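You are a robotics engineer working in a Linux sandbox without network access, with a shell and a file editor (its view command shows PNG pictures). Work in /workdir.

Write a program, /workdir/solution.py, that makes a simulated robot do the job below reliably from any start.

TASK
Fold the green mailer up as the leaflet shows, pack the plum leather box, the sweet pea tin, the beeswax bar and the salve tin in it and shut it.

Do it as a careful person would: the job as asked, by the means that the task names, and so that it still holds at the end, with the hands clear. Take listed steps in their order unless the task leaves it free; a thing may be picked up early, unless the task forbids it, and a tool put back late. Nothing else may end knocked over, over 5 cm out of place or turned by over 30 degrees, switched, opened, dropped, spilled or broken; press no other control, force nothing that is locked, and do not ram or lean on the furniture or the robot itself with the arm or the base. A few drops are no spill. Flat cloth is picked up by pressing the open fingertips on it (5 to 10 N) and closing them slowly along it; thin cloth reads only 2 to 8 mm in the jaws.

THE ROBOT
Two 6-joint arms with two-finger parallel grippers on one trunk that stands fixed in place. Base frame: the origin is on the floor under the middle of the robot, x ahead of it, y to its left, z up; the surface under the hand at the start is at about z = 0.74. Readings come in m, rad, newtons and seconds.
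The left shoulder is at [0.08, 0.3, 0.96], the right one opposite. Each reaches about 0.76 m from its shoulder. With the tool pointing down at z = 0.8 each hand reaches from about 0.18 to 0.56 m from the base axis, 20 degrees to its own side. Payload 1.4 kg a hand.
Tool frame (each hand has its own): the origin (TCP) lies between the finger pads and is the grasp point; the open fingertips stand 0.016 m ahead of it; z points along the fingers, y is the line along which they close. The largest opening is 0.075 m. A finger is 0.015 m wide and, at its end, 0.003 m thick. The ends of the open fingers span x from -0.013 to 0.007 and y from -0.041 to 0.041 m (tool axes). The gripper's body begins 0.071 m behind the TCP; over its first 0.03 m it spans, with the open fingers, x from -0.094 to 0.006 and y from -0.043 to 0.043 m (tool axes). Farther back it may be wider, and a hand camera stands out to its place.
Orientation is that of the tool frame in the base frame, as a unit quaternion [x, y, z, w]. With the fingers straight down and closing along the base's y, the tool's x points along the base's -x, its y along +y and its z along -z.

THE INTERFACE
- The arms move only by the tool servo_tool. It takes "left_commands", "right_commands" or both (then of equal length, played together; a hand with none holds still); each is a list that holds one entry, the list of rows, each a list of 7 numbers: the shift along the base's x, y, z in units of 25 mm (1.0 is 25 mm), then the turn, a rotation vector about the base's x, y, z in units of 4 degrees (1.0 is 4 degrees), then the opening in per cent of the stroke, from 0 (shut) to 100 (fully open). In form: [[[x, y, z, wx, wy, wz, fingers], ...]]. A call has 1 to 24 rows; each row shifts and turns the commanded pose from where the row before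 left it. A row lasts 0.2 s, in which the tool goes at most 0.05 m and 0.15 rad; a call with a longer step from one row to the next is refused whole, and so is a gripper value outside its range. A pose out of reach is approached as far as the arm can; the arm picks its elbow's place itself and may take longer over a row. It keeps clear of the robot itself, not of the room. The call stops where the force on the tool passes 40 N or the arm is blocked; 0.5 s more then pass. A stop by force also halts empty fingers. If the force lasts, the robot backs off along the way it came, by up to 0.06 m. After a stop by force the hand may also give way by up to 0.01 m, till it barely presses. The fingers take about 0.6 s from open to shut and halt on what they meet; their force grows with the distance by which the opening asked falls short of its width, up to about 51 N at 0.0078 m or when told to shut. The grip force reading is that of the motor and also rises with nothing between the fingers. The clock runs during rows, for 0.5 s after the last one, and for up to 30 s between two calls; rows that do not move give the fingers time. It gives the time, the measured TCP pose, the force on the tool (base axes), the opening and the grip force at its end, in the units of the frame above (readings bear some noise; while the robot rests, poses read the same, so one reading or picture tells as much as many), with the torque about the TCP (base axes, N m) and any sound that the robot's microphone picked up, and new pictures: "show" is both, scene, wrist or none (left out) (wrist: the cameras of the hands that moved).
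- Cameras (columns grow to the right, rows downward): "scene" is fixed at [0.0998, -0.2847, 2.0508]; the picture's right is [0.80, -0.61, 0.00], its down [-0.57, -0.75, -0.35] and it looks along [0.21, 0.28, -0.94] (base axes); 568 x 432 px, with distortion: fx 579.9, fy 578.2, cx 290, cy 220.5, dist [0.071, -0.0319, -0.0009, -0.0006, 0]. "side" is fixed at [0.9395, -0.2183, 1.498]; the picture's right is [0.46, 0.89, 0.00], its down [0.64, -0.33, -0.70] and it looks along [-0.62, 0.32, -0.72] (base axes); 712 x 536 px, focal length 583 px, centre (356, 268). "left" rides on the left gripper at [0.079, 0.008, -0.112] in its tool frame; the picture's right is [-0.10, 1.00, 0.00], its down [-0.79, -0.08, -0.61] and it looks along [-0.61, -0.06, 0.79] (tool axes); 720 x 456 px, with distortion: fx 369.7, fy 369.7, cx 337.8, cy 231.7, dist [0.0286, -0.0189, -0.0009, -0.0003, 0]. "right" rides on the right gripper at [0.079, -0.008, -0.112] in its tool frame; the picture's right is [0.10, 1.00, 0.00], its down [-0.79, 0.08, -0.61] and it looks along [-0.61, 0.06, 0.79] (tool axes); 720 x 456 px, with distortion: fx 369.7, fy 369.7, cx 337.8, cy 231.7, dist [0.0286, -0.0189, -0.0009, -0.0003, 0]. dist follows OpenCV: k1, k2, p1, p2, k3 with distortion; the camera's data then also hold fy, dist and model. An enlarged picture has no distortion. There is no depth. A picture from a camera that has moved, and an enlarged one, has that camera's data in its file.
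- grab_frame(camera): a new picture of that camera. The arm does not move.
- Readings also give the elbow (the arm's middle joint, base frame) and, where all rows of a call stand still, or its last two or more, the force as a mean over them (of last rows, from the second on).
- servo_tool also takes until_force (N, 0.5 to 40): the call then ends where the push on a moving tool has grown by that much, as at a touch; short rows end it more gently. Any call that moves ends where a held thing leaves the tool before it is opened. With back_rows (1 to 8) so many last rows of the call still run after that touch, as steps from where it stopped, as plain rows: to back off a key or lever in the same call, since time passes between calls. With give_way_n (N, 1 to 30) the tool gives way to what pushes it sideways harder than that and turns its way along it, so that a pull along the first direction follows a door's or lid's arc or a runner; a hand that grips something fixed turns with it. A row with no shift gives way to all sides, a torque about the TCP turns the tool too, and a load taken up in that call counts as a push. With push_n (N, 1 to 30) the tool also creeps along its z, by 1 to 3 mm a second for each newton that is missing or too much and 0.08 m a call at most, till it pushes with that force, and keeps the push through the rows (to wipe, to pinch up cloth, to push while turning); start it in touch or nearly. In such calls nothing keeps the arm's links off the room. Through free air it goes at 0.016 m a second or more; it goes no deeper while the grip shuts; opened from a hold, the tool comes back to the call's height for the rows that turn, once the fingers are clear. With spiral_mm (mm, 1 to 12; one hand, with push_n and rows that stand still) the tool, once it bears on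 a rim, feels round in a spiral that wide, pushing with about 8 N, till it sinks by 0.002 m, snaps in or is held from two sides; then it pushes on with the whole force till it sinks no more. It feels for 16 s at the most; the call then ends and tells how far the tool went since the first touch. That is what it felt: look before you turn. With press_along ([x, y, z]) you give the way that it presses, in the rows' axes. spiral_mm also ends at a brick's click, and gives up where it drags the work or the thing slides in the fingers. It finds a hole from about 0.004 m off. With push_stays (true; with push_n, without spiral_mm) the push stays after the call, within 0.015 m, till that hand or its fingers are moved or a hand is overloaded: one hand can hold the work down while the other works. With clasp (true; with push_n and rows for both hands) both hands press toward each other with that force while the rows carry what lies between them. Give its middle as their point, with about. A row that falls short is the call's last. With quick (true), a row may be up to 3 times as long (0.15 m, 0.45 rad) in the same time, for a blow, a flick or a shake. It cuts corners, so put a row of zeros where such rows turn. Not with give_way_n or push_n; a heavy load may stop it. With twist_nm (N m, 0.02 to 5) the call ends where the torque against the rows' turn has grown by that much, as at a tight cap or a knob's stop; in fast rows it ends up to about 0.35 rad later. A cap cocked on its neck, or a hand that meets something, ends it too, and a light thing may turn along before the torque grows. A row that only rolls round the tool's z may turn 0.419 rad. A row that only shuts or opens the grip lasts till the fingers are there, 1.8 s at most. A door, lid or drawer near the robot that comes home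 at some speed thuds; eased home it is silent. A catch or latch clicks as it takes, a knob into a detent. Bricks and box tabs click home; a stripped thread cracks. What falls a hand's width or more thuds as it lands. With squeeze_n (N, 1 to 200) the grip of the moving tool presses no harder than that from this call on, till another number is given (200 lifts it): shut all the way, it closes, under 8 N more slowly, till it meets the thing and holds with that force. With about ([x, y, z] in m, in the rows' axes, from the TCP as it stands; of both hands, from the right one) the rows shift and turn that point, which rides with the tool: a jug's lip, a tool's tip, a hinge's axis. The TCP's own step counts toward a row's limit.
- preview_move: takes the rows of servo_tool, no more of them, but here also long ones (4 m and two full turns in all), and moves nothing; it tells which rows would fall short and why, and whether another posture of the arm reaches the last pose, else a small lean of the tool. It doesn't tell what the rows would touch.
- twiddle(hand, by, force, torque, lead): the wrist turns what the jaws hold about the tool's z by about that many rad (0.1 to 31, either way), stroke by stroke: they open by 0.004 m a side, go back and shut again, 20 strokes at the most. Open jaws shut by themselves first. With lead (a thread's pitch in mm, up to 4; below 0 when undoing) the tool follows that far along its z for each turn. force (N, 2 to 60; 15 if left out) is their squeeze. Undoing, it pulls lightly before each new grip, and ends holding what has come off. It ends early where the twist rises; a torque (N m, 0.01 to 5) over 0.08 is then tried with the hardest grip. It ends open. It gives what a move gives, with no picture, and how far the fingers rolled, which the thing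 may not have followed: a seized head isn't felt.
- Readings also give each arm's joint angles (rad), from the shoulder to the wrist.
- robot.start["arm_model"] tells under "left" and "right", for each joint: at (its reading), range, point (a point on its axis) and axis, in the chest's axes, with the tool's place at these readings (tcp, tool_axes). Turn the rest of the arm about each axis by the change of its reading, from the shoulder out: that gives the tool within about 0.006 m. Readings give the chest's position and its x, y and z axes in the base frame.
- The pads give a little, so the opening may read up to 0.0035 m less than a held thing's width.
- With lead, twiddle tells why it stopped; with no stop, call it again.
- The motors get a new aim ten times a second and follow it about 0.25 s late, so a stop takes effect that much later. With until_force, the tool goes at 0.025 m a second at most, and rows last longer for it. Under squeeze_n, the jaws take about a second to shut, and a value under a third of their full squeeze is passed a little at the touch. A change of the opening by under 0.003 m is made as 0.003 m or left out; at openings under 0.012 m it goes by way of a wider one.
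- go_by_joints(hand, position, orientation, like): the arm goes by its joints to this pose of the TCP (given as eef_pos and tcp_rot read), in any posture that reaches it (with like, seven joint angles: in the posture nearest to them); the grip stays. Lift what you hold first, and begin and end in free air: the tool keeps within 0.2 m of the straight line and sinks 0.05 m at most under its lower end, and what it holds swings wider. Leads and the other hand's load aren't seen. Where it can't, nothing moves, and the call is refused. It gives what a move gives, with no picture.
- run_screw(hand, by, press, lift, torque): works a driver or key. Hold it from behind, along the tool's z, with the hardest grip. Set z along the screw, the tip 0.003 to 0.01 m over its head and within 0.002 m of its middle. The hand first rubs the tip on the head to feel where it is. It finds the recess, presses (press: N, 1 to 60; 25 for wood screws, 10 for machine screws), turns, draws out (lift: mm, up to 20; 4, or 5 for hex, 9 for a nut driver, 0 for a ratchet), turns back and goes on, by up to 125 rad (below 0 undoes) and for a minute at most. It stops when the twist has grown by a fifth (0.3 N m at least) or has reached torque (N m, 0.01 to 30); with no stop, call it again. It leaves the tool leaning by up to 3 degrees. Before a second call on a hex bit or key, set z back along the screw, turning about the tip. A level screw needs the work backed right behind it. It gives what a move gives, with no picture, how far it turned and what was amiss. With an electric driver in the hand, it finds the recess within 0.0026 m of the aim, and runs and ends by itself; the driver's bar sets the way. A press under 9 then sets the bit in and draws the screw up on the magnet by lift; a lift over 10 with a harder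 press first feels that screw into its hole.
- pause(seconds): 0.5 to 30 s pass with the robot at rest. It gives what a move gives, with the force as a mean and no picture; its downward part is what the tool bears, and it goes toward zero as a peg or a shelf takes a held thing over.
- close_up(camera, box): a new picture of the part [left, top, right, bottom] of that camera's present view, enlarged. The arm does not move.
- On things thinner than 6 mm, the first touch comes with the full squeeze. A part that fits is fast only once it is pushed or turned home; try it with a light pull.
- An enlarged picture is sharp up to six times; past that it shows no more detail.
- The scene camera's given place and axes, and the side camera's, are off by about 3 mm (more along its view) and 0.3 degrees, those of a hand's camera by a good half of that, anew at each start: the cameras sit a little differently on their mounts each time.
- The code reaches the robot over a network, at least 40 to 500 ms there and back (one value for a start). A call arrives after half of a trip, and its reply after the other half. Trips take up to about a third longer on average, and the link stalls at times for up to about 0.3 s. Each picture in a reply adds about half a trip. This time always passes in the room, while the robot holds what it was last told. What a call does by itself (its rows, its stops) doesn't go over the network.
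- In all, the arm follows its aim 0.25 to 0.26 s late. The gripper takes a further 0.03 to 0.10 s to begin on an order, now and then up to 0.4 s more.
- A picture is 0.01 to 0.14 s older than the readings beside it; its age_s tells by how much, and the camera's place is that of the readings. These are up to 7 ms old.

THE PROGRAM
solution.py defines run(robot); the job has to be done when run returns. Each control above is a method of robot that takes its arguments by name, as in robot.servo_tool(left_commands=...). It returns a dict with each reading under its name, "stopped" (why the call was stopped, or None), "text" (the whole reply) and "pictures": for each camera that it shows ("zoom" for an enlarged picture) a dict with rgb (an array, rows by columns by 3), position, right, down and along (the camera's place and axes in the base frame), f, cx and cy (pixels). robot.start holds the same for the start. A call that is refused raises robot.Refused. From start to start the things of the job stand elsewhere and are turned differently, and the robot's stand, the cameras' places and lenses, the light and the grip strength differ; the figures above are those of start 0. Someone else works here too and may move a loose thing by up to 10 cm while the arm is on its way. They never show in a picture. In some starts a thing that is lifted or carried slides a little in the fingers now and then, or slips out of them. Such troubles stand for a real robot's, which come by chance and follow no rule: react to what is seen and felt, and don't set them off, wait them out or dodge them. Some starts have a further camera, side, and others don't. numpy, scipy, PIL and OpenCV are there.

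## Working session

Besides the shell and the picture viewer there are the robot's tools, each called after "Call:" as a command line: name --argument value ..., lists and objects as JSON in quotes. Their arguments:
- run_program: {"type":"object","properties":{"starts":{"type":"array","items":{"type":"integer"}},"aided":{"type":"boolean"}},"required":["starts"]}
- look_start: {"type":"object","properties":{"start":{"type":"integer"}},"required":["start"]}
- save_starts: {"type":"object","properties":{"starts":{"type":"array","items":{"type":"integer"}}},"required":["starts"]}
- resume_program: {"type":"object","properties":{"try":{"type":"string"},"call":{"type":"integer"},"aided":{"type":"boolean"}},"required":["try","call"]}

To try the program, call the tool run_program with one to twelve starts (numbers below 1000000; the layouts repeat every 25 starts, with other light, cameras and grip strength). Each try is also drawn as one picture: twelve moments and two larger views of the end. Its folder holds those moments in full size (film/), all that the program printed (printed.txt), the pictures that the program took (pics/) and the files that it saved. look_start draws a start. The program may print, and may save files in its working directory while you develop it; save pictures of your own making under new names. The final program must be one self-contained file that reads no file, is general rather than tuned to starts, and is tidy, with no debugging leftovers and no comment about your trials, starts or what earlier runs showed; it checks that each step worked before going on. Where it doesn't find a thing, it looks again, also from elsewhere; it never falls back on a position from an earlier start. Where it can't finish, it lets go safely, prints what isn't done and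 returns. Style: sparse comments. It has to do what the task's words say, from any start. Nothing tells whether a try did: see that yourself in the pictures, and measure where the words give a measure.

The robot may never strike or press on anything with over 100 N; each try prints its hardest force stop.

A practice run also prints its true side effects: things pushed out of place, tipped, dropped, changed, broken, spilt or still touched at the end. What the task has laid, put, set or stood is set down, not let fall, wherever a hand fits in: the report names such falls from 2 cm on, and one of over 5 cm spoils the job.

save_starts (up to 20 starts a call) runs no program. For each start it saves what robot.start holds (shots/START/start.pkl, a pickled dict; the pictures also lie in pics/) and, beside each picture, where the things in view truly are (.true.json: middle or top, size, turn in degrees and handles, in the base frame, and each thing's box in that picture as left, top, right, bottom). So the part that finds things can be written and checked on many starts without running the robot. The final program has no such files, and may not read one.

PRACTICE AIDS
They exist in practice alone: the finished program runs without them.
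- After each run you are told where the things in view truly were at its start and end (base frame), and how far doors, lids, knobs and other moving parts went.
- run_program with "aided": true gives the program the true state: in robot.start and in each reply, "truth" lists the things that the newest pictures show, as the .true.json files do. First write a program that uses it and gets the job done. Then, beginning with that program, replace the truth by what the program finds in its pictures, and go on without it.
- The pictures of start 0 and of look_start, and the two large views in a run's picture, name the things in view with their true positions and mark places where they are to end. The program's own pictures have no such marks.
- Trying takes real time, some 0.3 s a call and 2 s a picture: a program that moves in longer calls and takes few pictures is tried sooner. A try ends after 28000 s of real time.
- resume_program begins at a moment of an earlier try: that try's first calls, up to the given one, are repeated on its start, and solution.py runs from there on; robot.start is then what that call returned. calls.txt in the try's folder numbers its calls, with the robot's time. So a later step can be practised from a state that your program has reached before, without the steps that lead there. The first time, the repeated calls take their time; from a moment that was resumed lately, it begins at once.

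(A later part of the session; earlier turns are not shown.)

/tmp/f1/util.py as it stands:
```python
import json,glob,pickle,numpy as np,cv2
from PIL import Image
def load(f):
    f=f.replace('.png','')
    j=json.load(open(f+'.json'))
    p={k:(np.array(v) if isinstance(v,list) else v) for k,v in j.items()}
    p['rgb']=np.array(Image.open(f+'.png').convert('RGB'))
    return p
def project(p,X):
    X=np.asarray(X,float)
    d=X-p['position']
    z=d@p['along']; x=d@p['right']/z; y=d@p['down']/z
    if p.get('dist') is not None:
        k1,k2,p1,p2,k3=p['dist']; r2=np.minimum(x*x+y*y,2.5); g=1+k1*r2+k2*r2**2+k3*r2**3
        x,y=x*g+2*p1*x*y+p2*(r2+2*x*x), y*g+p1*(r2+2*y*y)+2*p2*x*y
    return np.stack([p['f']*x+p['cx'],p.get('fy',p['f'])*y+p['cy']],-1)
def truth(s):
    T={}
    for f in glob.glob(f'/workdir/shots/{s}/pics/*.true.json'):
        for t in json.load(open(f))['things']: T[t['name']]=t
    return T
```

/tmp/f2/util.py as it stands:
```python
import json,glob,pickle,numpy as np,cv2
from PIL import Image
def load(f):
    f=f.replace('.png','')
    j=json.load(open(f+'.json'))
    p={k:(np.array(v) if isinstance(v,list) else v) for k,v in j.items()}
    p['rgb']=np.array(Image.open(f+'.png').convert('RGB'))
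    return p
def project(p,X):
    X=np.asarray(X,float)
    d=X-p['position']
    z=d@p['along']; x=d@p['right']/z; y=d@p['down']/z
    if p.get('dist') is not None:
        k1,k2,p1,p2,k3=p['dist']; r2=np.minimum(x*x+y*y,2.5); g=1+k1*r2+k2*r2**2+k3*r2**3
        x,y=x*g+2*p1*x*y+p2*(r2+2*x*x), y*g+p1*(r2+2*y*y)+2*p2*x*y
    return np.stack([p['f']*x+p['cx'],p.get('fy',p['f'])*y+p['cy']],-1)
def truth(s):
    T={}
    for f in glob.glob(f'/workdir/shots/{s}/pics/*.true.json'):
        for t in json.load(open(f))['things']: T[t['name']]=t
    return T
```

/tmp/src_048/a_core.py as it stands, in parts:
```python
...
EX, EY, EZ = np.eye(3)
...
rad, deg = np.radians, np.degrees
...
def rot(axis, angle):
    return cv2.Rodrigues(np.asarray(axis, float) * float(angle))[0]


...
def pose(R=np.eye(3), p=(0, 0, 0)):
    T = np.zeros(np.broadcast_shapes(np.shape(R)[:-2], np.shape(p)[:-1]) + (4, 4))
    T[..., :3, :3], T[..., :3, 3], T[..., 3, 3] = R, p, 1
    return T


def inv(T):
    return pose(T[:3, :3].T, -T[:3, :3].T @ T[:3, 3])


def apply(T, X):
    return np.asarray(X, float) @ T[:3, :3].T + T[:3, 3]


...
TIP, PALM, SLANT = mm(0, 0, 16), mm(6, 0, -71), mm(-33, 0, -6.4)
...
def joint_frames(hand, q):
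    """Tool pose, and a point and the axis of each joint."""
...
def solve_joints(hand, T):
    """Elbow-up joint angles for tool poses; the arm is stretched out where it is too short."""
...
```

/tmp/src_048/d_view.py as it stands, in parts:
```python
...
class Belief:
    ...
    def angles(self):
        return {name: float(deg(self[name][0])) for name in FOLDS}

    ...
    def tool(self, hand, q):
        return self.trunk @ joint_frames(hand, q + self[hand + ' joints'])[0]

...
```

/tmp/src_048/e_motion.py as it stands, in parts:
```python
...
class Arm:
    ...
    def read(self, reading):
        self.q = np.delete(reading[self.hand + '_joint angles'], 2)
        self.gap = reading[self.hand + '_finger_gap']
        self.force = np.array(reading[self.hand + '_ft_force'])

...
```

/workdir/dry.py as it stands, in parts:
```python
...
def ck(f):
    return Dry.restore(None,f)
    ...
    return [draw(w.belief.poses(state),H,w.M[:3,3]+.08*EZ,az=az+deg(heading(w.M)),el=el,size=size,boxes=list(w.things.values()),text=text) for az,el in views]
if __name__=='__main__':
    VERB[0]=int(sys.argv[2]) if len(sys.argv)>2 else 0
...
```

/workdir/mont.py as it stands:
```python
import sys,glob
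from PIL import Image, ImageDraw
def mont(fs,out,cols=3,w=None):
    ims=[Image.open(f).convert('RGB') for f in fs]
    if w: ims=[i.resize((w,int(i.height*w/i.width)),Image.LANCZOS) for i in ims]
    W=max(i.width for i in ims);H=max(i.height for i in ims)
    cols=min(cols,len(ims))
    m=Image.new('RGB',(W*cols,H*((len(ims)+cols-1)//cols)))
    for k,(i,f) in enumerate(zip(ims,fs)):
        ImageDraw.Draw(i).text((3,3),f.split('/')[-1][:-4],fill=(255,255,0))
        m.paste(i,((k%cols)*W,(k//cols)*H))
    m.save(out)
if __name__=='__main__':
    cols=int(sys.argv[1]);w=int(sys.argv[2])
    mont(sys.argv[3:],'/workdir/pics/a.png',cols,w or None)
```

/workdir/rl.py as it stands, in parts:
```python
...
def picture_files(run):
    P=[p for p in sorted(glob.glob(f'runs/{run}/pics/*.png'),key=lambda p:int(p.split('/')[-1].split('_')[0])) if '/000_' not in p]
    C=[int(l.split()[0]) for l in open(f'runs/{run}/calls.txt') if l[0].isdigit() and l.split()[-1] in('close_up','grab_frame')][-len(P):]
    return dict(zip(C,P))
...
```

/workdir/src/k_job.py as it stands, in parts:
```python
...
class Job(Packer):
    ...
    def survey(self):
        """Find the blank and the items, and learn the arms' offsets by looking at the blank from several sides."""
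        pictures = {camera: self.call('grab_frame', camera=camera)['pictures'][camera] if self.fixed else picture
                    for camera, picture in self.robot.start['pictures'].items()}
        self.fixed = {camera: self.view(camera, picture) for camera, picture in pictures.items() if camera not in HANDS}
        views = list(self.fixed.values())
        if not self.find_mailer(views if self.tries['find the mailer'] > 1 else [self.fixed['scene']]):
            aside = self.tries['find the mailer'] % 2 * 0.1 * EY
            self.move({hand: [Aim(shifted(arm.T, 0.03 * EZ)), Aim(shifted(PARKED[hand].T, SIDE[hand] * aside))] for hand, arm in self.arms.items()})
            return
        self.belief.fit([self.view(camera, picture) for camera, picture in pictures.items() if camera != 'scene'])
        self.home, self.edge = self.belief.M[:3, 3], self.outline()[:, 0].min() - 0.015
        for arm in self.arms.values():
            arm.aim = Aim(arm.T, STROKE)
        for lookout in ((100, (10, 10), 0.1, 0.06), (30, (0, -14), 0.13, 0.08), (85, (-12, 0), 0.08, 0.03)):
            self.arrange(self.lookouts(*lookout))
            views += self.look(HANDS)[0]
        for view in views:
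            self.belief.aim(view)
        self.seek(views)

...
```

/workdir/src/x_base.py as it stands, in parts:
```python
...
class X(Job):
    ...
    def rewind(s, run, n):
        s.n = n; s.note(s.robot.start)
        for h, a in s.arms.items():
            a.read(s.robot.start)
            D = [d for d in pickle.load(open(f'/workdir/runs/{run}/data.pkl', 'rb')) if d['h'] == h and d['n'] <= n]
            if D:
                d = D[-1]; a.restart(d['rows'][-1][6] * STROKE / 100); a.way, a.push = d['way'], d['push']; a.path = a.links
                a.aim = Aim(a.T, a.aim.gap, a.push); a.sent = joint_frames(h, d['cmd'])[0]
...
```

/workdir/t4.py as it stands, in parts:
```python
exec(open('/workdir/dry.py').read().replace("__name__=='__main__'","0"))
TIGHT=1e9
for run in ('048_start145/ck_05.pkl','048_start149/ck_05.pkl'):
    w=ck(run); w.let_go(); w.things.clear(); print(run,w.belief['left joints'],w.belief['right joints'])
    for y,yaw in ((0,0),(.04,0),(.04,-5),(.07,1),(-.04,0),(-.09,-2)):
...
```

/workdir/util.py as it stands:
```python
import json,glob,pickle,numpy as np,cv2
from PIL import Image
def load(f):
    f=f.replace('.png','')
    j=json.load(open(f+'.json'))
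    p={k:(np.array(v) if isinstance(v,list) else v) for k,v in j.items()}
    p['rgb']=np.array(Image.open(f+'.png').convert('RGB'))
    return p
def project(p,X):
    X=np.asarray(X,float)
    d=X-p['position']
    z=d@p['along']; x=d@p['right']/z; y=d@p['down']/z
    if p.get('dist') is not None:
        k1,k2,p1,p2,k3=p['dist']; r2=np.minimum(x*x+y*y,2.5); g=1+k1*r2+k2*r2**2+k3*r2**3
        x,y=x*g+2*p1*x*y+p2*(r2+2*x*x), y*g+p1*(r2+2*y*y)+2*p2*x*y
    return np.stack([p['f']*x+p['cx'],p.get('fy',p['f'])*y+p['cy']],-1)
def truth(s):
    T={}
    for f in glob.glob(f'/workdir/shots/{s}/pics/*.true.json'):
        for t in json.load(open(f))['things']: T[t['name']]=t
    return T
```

```bash
cd /workdir; python3 - <<'EOF'
import sys,glob,subprocess
F=[]
for run,n in (('048_start109',50),('048_start133',60),('048_start145',76),('048_start110',60)):
    P=[p for p in sorted(glob.glob(f'runs/{run}/pics/*.png'),key=lambda p:int(p.split('/')[-1].split('_')[0])) if '/000_' not in p]
    C=[int(l.split()[0]) for l in open(f'runs/{run}/calls.txt') if l[0].isdigit() and l.split()[-1] in('close_up','grab_frame')]
    print(run,len(P),len(C))
    C=C[-len(P):]
    if n in C: F.append(P[C.index(n)])
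print(F); subprocess.run(['python3','mont.py','2','620',*F])
EOF
```

```text
048_start109 192 192
048_start133 125 125
048_start145 129 129
048_start110 213 213
['runs/048_start109/pics/063_left.png', 'runs/048_start133/pics/075_left.png', 'runs/048_start145/pics/092_left.png', 'runs/048_start110/pics/075_left.png']
```

View /workdir/pics/a.png

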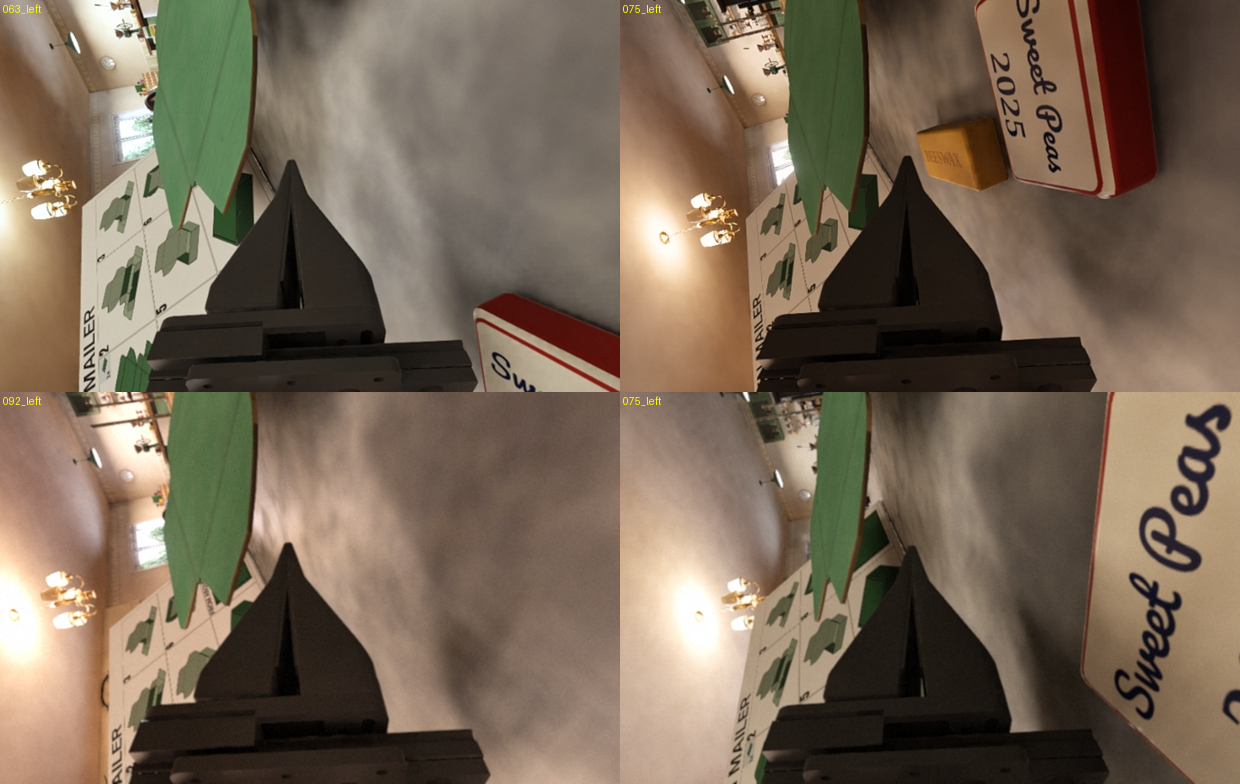

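```bash
cd /workdir; cat > t5.py <<'EOF'
exec(open('/workdir/dry.py').read().replace("__name__=='__main__'","0"))
for run,n in (('048_start109',52),('048_start133',62),('048_start145',78),('048_start110',62)):
    w=ck(run+('/ck_04.pkl' if '133' in run else '/ck_03.pkl'))
    D=[d for d in pickle.load(open(f'runs/{run}/data.pkl','rb')) if d['h']=='left' and n-1<=d['n']<=n]
    T=joint_frames('left',D[0]['cmd'])[0]; print(run,w.belief.angles['back'].round(),w.belief['left joints'])
    out=[]
    for k,r in enumerate(D[1]['rows'][:14]):
        T=pose(rot(rad(4*np.array(r[3:6])),1)@T[:3,:3],T[:3,3]+.025*np.array(r[:3]))
        X=inv(w.M)@w.belief.tool('left',solve_joints('left',T)); p=apply(X,TIP)*1000
        a=np.arctan2(p[2],p[0]-66.5); R=rot(EY,a)@X[:3,:3]
        if k%2==0: out.append(f"a{deg(a):.0f} x{66.5+np.hypot(p[2],p[0]-66.5):.0f} y{p[1]:.0f} z{R[:,2].round(1).tolist()} x{R[:,0].round(1).tolist()}")
    print('\n'.join(out))
EOF
python3 t5.py
```

```text
Traceback (most recent call last):
  File "/workdir/t5.py", line 5, in <module>
    T=joint_frames('left',D[0]['cmd'])[0]; print(run,w.belief.angles['back'].round(),w.belief['left joints'])
                                                     ^^^^^^^^^^^^^^^^^^^^^^^^^^^^^
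AttributeError: 'float' object has no attribute 'round'
```

```bash
cd /workdir; sed -i "s/w.belief.angles\['back'\].round()/round(w.belief.angles['back'])/" t5.py; python3 t5.py; sed -n 156,194p src/c_space.py
```

```text
048_start109 25 [ 0.039  0.004 -0.005  0.002  0.029 -0.027]
a33 x210 y106 z[-0.1, -1.0, -0.2] x[-0.7, -0.0, 0.7]
a43 x213 y106 z[-0.2, -1.0, -0.1] x[-0.4, -0.1, 0.9]
a52 x209 y106 z[-0.3, -1.0, -0.1] x[-0.3, -0.1, 1.0]
a64 x211 y105 z[-0.4, -0.9, -0.1] x[0.0, -0.1, 1.0]
a70 x213 y103 z[-0.4, -0.9, -0.0] x[0.2, -0.1, 1.0]
a77 x216 y101 z[-0.5, -0.9, 0.1] x[0.5, -0.2, 0.8]
a84 x215 y101 z[-0.5, -0.8, 0.2] x[0.7, -0.3, 0.6]
048_start133 25 [-0.009  0.009  0.005  0.033  0.002 -0.048]
a32 x207 y108 z[-0.1, -1.0, -0.1] x[-0.9, 0.0, 0.5]
a46 x221 y108 z[-0.1, -1.0, -0.1] x[-0.6, 0.0, 0.8]
a54 x220 y107 z[-0.2, -1.0, -0.1] x[-0.3, -0.0, 0.9]
a62 x213 y106 z[-0.4, -0.9, -0.1] x[0.0, -0.1, 1.0]
a69 x212 y105 z[-0.5, -0.9, 0.0] x[0.3, -0.2, 0.9]
a76 x216 y103 z[-0.5, -0.8, 0.1] x[0.5, -0.3, 0.8]
a82 x215 y102 z[-0.6, -0.8, 0.2] x[0.7, -0.3, 0.6]
048_start145 25 [-0.025  0.004  0.003  0.028  0.011 -0.034]
a24 x203 y107 z[-0.1, -1.0, -0.2] x[-0.9, 0.0, 0.5]
a36 x208 y107 z[-0.2, -1.0, -0.2] x[-0.7, 0.0, 0.7]
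a49 x210 y107 z[-0.2, -1.0, -0.1] x[-0.6, 0.1, 0.8]
a59 x215 y107 z[-0.4, -0.9, -0.1] x[-0.4, 0.1, 0.9]
a69 x211 y105 z[-0.5, -0.9, 0.0] x[0.0, 0.0, 1.0]
a78 x218 y101 z[-0.5, -0.8, 0.2] x[0.4, -0.1, 0.9]
a84 x215 y101 z[-0.5, -0.8, 0.3] x[0.6, -0.1, 0.8]
048_start110 25 [ 0.013  0.001 -0.004  0.039  0.026  0.059]
a25 x202 y108 z[-0.1, -1.0, -0.1] x[-0.9, -0.0, 0.4]
a37 x208 y108 z[-0.1, -1.0, -0.1] x[-0.7, -0.0, 0.7]
a50 x212 y108 z[-0.2, -1.0, -0.1] x[-0.4, 0.0, 0.9]
a62 x219 y106 z[-0.2, -1.0, 0.0] x[0.0, 0.0, 1.0]
a69 x204 y107 z[-0.5, -0.9, -0.0] x[0.1, -0.1, 1.0]
a80 x215 y103 z[-0.6, -0.8, 0.1] x[0.5, -0.2, 0.9]
a89 x215 y100 z[-0.6, -0.8, 0.3] x[0.7, -0.3, 0.7]
class Station:
    """A moment of a stroke: place(R) gives the tool poses for orientations R, and what each costs."""

    def __init__(self, space, gap=0.0, push=(0, 0, 0), place=None):
        self.place, self.space, self.gap, self.push = place, space, gap, push


def steer(hand, stations):
    """Tool poses through the stations that keep the most room and turn little, and the worst cost among them."""
    options, links = [ORIENTATIONS] * len(stations), stations[0].space.belief.links
    for _ in range(3):
        layers, total = [], None
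        for station, R in zip(stations, options):
            T, wish = station.place(R)
            T, wish = T[wish < 200], wish[wish < 200]
            cost = station.space.cost(hand, T, station.gap, push=station.push)
            keep = np.flatnonzero(cost < 400)
            if not len(keep):
                return None, np.inf
            T, cost, own = T[keep], cost[keep], (cost + wish)[keep]
            came = None
            if layers:
                now, last = (np.float32(deg(links(hand, poses))) for poses in (T, layers[-1][0]))
                turn = (now ** 2).sum(1)[:, None] + (last ** 2).sum(1) - 2 * now @ last.T
                through = total.astype(np.float32) + 0.02 * turn + 2 * np.maximum(turn - 26 ** 2, 0)
                came = through.argmin(1)
                own = own + through[np.arange(len(came)), came]
            layers.append((T, cost, came))
            total = own
        k, path, worst = total.argmin(), [], 0
        for T, cost, came in layers[::-1]:
            path.insert(0, T[k])
            worst = max(worst, cost[k])
            k = None if came is None else came[k]
        options = [JITTER @ T[:3, :3] for T in path]
    if np.abs(np.diff(links(hand, np.array(path)), axis=0)).max() > rad(32):
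        worst = max(worst, 2 * TIGHT)
    return path, worst
```

```bash
cd /workdir; for r in runs/04[238]_*; do awk -v r=$r '/STEP .* fold the back wall/{p=1;n=0;s=r" "$7;next} /STEP/{if(p)print s;p=0} p&&/ plan /{h=$2" "$3} p&&/^[0-9]+ [0-9]+s [lr] .* g0 *$/{n++; if(!q){}; e=$3$4$5$6; a[n]=e} p&&/MID/{match($0,/back:[0-9]+/); s=s" "h" "substr($0,RSTART,RLENGTH)" "a[n-2]}' $r/log.txt; done | sed 's/runs.//; s/_start/ /' | awk '{printf "%s | ", $0} NR%3==0{print ""}'; echo; diff <(grep -A8 "def plan_back\|def fold_back" /tmp/src_043/k_job.py) <(grep -A8 "def plan_back\|def fold_back" src/k_job.py) | cut -c1-200 | head -30
```

```text
042 20 3 left 20 back:143 l[194,129,16] | 042 23 2 right 34 back:143 l[192,128,20] | 042 3 2 right 15 back:143 r[199,-133,0] | 
043 102 2 left 2 back:145 l[127,122,108] | 043 104 1 right 79 back:17 l[201,116,26] | 043 104 2 right 51 back:145 r[183,-110,26] | 
043 106 1 right 4 back:18 r[197,-111,45] | 043 106 2 right 0 back:144 l[195,112,37] | 043 109 1 left 13 back:17 l[201,127,37] | 
043 109 2 right 89 back:17 r[192,-111,39] | 043 109 3 right 33 back:142 l[190,114,46] | 043 110 1 left 7 back:16 l[195,112,38] | 
043 110 2 right 65 back:16 l[192,113,36] | 043 110 3 right 35 back:15 r[191,-110,35] | 043 111 2 right 45 back:143 l[198,113,28] | 
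043 112 1 left 8 back:144 l[195,111,36] | 043 114 1 left 25 back:143 l[196,114,31] | 043 115 1 left 54 back:143 l[198,115,30] | 
043 118 1 right 7 back:13 r[191,-113,38] | 043 118 2 left 9 back:145 l[195,113,44] | 043 119 1 right 17 back:144 r[194,-111,32] | 
043 121 1 left 6 back:18 l[193,113,39] | 043 121 2 right 5 back:14 r[191,-110,50] | 043 121 4 | 
048 104 1 right 73 back:17 l[200,115,26] | 048 104 2 right 38 back:145 r[183,-109,26] | 048 106 1 right 25 back:144 l[199,115,35] | 
048 109 1 left 12 back:19 l[198,113,34] | 048 109 2 right 86 back:18 l[198,113,38] | 048 109 3 right 28 back:145 r[198,-115,33] | 
048 110 1 left 7 back:146 l[197,113,37] | 048 118 1 right 7 back:145 r[202,-125,42] | 048 121 1 left 6 back:17 l[197,114,45] | 
048 121 2 right 7 back:145 r[196,-113,40] | 048 125 1 right 31 back:144 l[193,114,24] | 048 126 2 left 2 back:143 l[121,170,119] | 
048 133 2 right 92 back:142 r[198,-112,18] | 048 145 1 left 15 back:143 l[197,112,36] | 048 145 2 left 0 back:144  | 
048 148 1 left 14 back:145 l[198,112,36] | 048 149 1 left 19 back:144 l[199,115,35] | 048 149 2 left 1 back:144  | 

7c7
<         return self.plan_push(hand, ('back', wing, 'lid', 'tuck'), spots, states, SIDES[OTHER[hand]][::2], 16)
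---
>         return self.plan_push(hand, ('back', wing, 'lid', 'tuck'), spots, states, SIDES[OTHER[hand]][::2], 16, self.under_wing)
```

```bash
cd /workdir; cat fl.py | head -30; python3 fl.py | cut -c1-150 | head -70
```

```text
import re,sys,glob
for r in sorted(glob.glob('runs/04[2-9]_*')+glob.glob('runs/05*')):
    try: L=open(r+'/log.txt').read()
    except: continue
    for blk in re.split(r'\n(?=STEP)',L):
        m=re.match(r'STEP (\d+) lift the (\w+) side (\d)',blk)
        if not m: continue
        S=m[2][0].upper()
        ac=re.search(r'across \w+ (\d+) [\d.]+ \(\(\(?(-?[\d.]+)\)?, 0\), (-?\d), \((-?\d+), (-?\d+)',blk)
        mid=re.search(r'MID.*',blk); miss=re.search(r'miss \[(.*)\]',blk)
        dm=re.search(r'LOOK.*?dM (\[.*?\])',blk)
        res=[t for t in mid[0].split() if t.startswith((S+'outer',S+'top'))] if mid else None
        pre=re.findall(r'\n\d+ \d+s [lr] (\[.*?\]) e\[.*?\] F(\[.*?\])',blk[:miss.start()]) if miss else None
        print(r[5:8],r[14:],m[2][0],m[3],ac.groups() if ac else None,dm[1] if dm else '', [round(float(x),1) for x in miss[1].split()] if miss else '',pre[-1][1] if pre else '',res)
042 20 l 1 ('0', '0.016', '1', '-8', '-16') [-2.9, -3.6] [-1.7, 6.3, -0.8] [-2, 5, 7] ['Ltop:-0(2)']
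042 20 l 2 ('0', '0.016', '1', '-4', '-16') [-2.7, -3.7] [-2.5, 1.8, -0.3] [-5, 7, 4] ['Ltop:-0(2)']
042 20 l 3 ('1', '0.016', '1', '-8', '-24') [-2.6, -3.8] [-2.6, 3.0, -0.1] [-5, 8, 6] ['Ltop:2(5)']
042 20 l 4 ('0', '0.016', '1', '-8', '-16') [-2.4, -3.6] [-1.8, 2.7, -0.2] [-3, 6, 6] ['Louter:50(-0)', 'Ltop:38(9)']
042 23 r 1 ('1', '-0.016', '-1', '8', '16') [2.8, -0.6] [-2.7, -0.8, -0.9] [-3, -6, 3] ['Router:51(-0)', 'Rtop:38(1)']
042 23 l 1 ('3', '0.016', '1', '-8', '-24') [2.5, -1.1] [-2.0, 0.1, -0.6] [-4, 5, 4] ['Louter:49(0)', 'Ltop:39(2)']
043 102 r 1 ('6', '-0.016', '-1', '8', '24') [-1.7, -1.7] [-4.3, -1.1, -1.6] [-5, -6, 2] ['Router:52(-0)', 'Rtop:34(1)']
043 102 l 1 ('0', '0.016', '1', '-12', '-24') [-0.8, -1.7] [-2.4, 6.6, -1.4] [-2, 7, 6] ['Louter:37(1)', 'Ltop:51(0)']
043 102 l 2 ('0', '0.016', '1', '-4', '-32') [-1.3, -1.0]   ['Louter:54(11)', 'Ltop:36(11)']
043 106 r 1 ('3', '-0.016', '-1', '12', '32') [3.2, -1.0] [-4.5, -0.5, -2.0] [-4, -7, 3] []
043 106 r 2 ('0', '-0.016', '-1', '8', '32') [2.2, -0.9] [-3.5, -0.5, -2.0] [-4, -8, 2] ['Router:1']
043 106 r 3 ('57', '-0.016', '-1', '8', '32') [2.9, -1.1] [-4.1, -0.4, -1.7] [-3, -7, 2] ['Router:40(0)', 'Rtop:45(1)']
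043 111 r 1 ('5', '-0.016', '-1', '12', '32') [0.3, -2.0] [-4.8, -1.7, -0.3] [-5, -7, 3] ['Rtop:0(2)']
043 111 r 2 ('5', '-0.016', '-1', '8', '32') [0.2, -1.8] [-4.3, -1.7, -0.1] [-5, -8, 3] ['Rtop:0(3)']
043 111 r 3 ('61', '-0.016', '-1', '8', '32') [-0.7, -2.3] [-4.5, -1.9, 0.1] [-5, -8, 3] ['Router:44(-1)', 'Rtop:37(4)']
043 112 l 1 ('2', '0.016', '1', '-12', '-24') [-2.7, -0.8] [-3.8, -0.6, -0.9] [-4, 7, 3] ['Louter:53(0)', 'Ltop:35(2)']
043 112 r 1 ('2', '-0.016', '-1', '12', '24') [-3.1, -1.1] [-5.1, -0.9, -2.7] [1, -5, 0] ['Router:47(-0)', 'Rtop:41(0)']
043 114 l 1 ('1', '0.016', '1', '-12', '-24') [0.2, -3.0] [-4.4, 1.6, -1.5] [-4, 6, 4] ['Louter:42(-0)', 'Ltop:47(5)']
043 114 r 1 ('1', '-0.016', '-1', '12', '32') [-0.4, -2.5] [-5.3, 0.2, -1.3] [-3, -6, 2] ['Router:52(-1)', 'Rtop:35(2)']
043 118 r 1 ('0', '-0.016', '-1', '12', '24') [3.9, -2.5] [-2.4, -1.5, -0.9] [-4, -5, 4] []
043 118 r 2 ('3', '-0.016', '-1', '4', '32') [3.5, -2.5] [-0.6, -0.3, -0.3] [-4, -7, 5] ['Router:41(-0)', 'Rtop:54(2)']
043 118 l 1 ('2', '0.016', '1', '-12', '-24') [4.0, -3.1] [-4.1, -1.2, -1.3] [-4, 6, 4] ['Louter:52(0)', 'Ltop:33(0)']
043 118 l 2 ('0', '0.016', '1', '0', '-24') [4.4, -2.7]   ['Louter:11', 'Ltop:64(36)']
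043 118 l 3 ('217', '0.016', '1', '-12', '-32') [3.4, -2.9]   None
043 119 l 1 ('2', '0.016', '1', '-8', '-24') [0.6, 1.8] [-4.4, 1.2, -1.4] [-5, 5, 3] ['Louter:48(-0)', 'Ltop:38(1)']
043 119 r 1 ('1', '-0.016', '-1', '8', '24') [-0.5, 1.3] [-3.0, -1.8, -1.2] [-1, -5, 4] ['Router:47(-1)', 'Rtop:41(1)']
048 104 l 1 ('1', '0.016', '1', '-12', '-24') [-0.1, -5.6] [-3.2, 2.5, -0.9] [-4, 7, 3] []
048 104 l 2 ('85', '0.016', '1', '-12', '-24') [-0.3, -5.5] [-2.0, -9.4, 2.9] [-4, 4, 4] ['Ltop:3']
048 104 l 3 ('6', '0.016', '1', '-8', '-24') [-0.4, -5.4] [-3.4, 3.0, -1.3] [-4, 7, 3] ['Louter:55(-0)', 'Ltop:29(5)']
048 104 r 1 ('6', '-0.016', '-1', '12', '32') [-0.2, -4.7] [-1.1, -1.0, -0.5] [-4, -8, 3] []
048 104 r 2 ('32', '-0.016', '-1', '12', '32') [-0.2, -4.6] [-0.2, 9.0, 3.5] [-3, -4, 4] ['Rtop:3']
048 104 r 3 ('0', '-0.016', '-1', '12', '24') [-0.3, -4.7] [-2.4, -0.9, -0.7] [-3, -7, 3] ['Router:47(-0)', 'Rtop:45(4)']
048 106 r 1 ('147', '0.008', '-1', '4', '32') [2.3, -1.3]   None
048 109 l 1 ('8', '0.016', '1', '-12', '-16') [0.4, -2.2] [-4.0, 2.7, -1.1] [-4, 9, 4] ['Ltop:-0(4)']
048 109 l 2 ('137', '0.016', '1', '-12', '-24') [0.4, -1.9]   None
048 109 r 1 ('2', '-0.016', '-1', '12', '24') [1.0, -1.8] [1.0, -1.3, -0.4] [-3, -8, 5] ['Rtop:0(5)']
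048 109 r 2 ('18', '-0.016', '-1', '12', '32') [0.7, -1.6] [1.8, 4.0, 2.4] [-3, -5, 7] ['Rtop:2(8)']
048 110 l 1 ('63', '0.016', '1', '-4', '-32') [3.8, 0.6] [-2.2, 0.2, -1.5] [-3, 7, 2] ['Ltop:-0(2)']
048 110 l 2 ('167', '0.016', '1', '-12', '-24') [2.7, 0.4]   None
048 110 r 1 ('32', '-0.016', '-1', '12', '32') [3.9, 0.9] [-3.2, -1.5, -0.5] [2, -6, 3] ['Router:10(-0)', 'Rtop:83(0)']
048 110 r 2 ('5', '-0.016', '-1', '8', '32') [4.4, 0.2]   ['Router:49(3)', 'Rtop:76(2)']
048 110 l 3 ('2', '0.016', '1', '-8', '-24') [4.4, -0.2] [-4.3, -0.1, -1.5] [-4, 7, 2] ['Ltop:1(-1)']
048 110 l 4 ('33', '0.016', '1', '-12', '-16') [4.3, -0.0] [-5.9, 3.1, -1.5] [-4, 9, 2] ['Ltop:1']
048 118 r 1 ('149', '-0.016', '-1', '12', '32') [5.3, -2.4]   None
048 121 r 1 ('16', '-0.016', '-1', '12', '32') [4.6, -3.3] [-4.7, -0.6, -0.9] [-4, -6, 3] ['Rtop:-0(2)']
048 121 r 2 ('140', '-0.016', '-1', '12', '32') [4.1, -3.5]   None
048 121 r 3 ('0', '-0.016', '-1', '12', '24') [4.6, -3.4] [-4.6, -0.8, -0.8] [-5, -4, 2] ['Router:50(-0)', 'Rtop:37(6)']
048 121 l 1 ('8', '0.016', '1', '-12', '-32') [4.1, -3.9] [-2.8, -0.7, -0.7] [0, 6, 5] ['Ltop:-0(2)']
048 125 r 1 ('29', '-0.016', '-1', '12', '16') [0.8, 1.2] [-3.8, -1.1, -1.9] [-5, -9, 3] []
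048 125 r 2 ('155', '-0.016', '-1', '12', '24') [0.8, 0.8]   None
048 125 r 3 ('3', '-0.016', '-1', '12', '24') [0.6, 1.3] [-4.6, -1.0, -2.6] [-4, -7, 2] ['Rtop:-0(2)']
048 125 r 4 ('25', '-0.016', '-1', '12', '16') [1.7, 0.9] [-4.9, -1.1, -2.1] [-4, -9, 4] ['Router:45(0)', 'Rtop:45(5)']
048 125 l 1 ('9', '0.016', '1', '-12', '-32') [1.9, 0.4] [-2.5, 0.8, 0.4] [0, 7, 5] ['Ltop:-0(5)']
048 125 l 2 ('38', '0.016', '1', '-12', '-32') [2.1, 1.6] [-1.2, 10.1, 3.3] [-1, 11, 12] ['Ltop:0(9)']
048 125 l 3 ('2', '0.016', '1', '-8', '-24') [1.8, 1.1]   ['Ltop:16(12)']
048 125 l 4 ('1', '0.016', '1', '-4', '-32') [1.4, 1.3]   ['Louter:4', 'Ltop:74(21)']
048 125 l 5 ('0', '0.016', '1', '-8', '-24') [2.3, 2.4]   ['Louter:5(10)', 'Ltop:30(18)']
048 126 r 1 ('0', '-0.016', '-1', '12', '16') [1.1, -2.1] [-4.6, -1.0, -0.5] [-3, -7, 3] []
048 126 r 2 ('61', '-0.016', '-1', '12', '16') [0.9, -1.7] [-1.9, 5.3, 2.1] [-4, -5, 5] ['Rtop:2']
048 126 r 3 ('1', '-0.016', '-1', '8', '24') [1.1, -2.1] [-4.5, -0.7, -0.7] [-4, -6, 3] ['Router:55(-0)', 'Rtop:30(4)']
048 126 l 1 ('0', '0.016', '1', '-12', '-16') [1.2, -2.5] [-3.0, 0.0, -1.2] [-5, 7, 5] []
048 126 l 2 ('29', '0.016', '1', '-12', '-16') [1.4, -1.9] [-1.6, -10.6, 2.1] [-4, 4, 5] ['Ltop:-0(2)']
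048 126 l 3 ('1', '0.016', '1', '-8', '-24') [1.3, -1.8] [-3.4, -0.4, -1.7] [-4, 7, 3] ['Ltop:-0(3)']
048 126 l 4 ('0', '0.016', '1', '-12', '-16') [1.2, -1.7] [-2.2, -0.2, -0.8] [-4, 6, 3] ['Louter:46(-1)', 'Ltop:44(6)']
048 133 l 1 ('192', '-0.016', '1', '4', '-32') [-1.2, 1.2]   None
```

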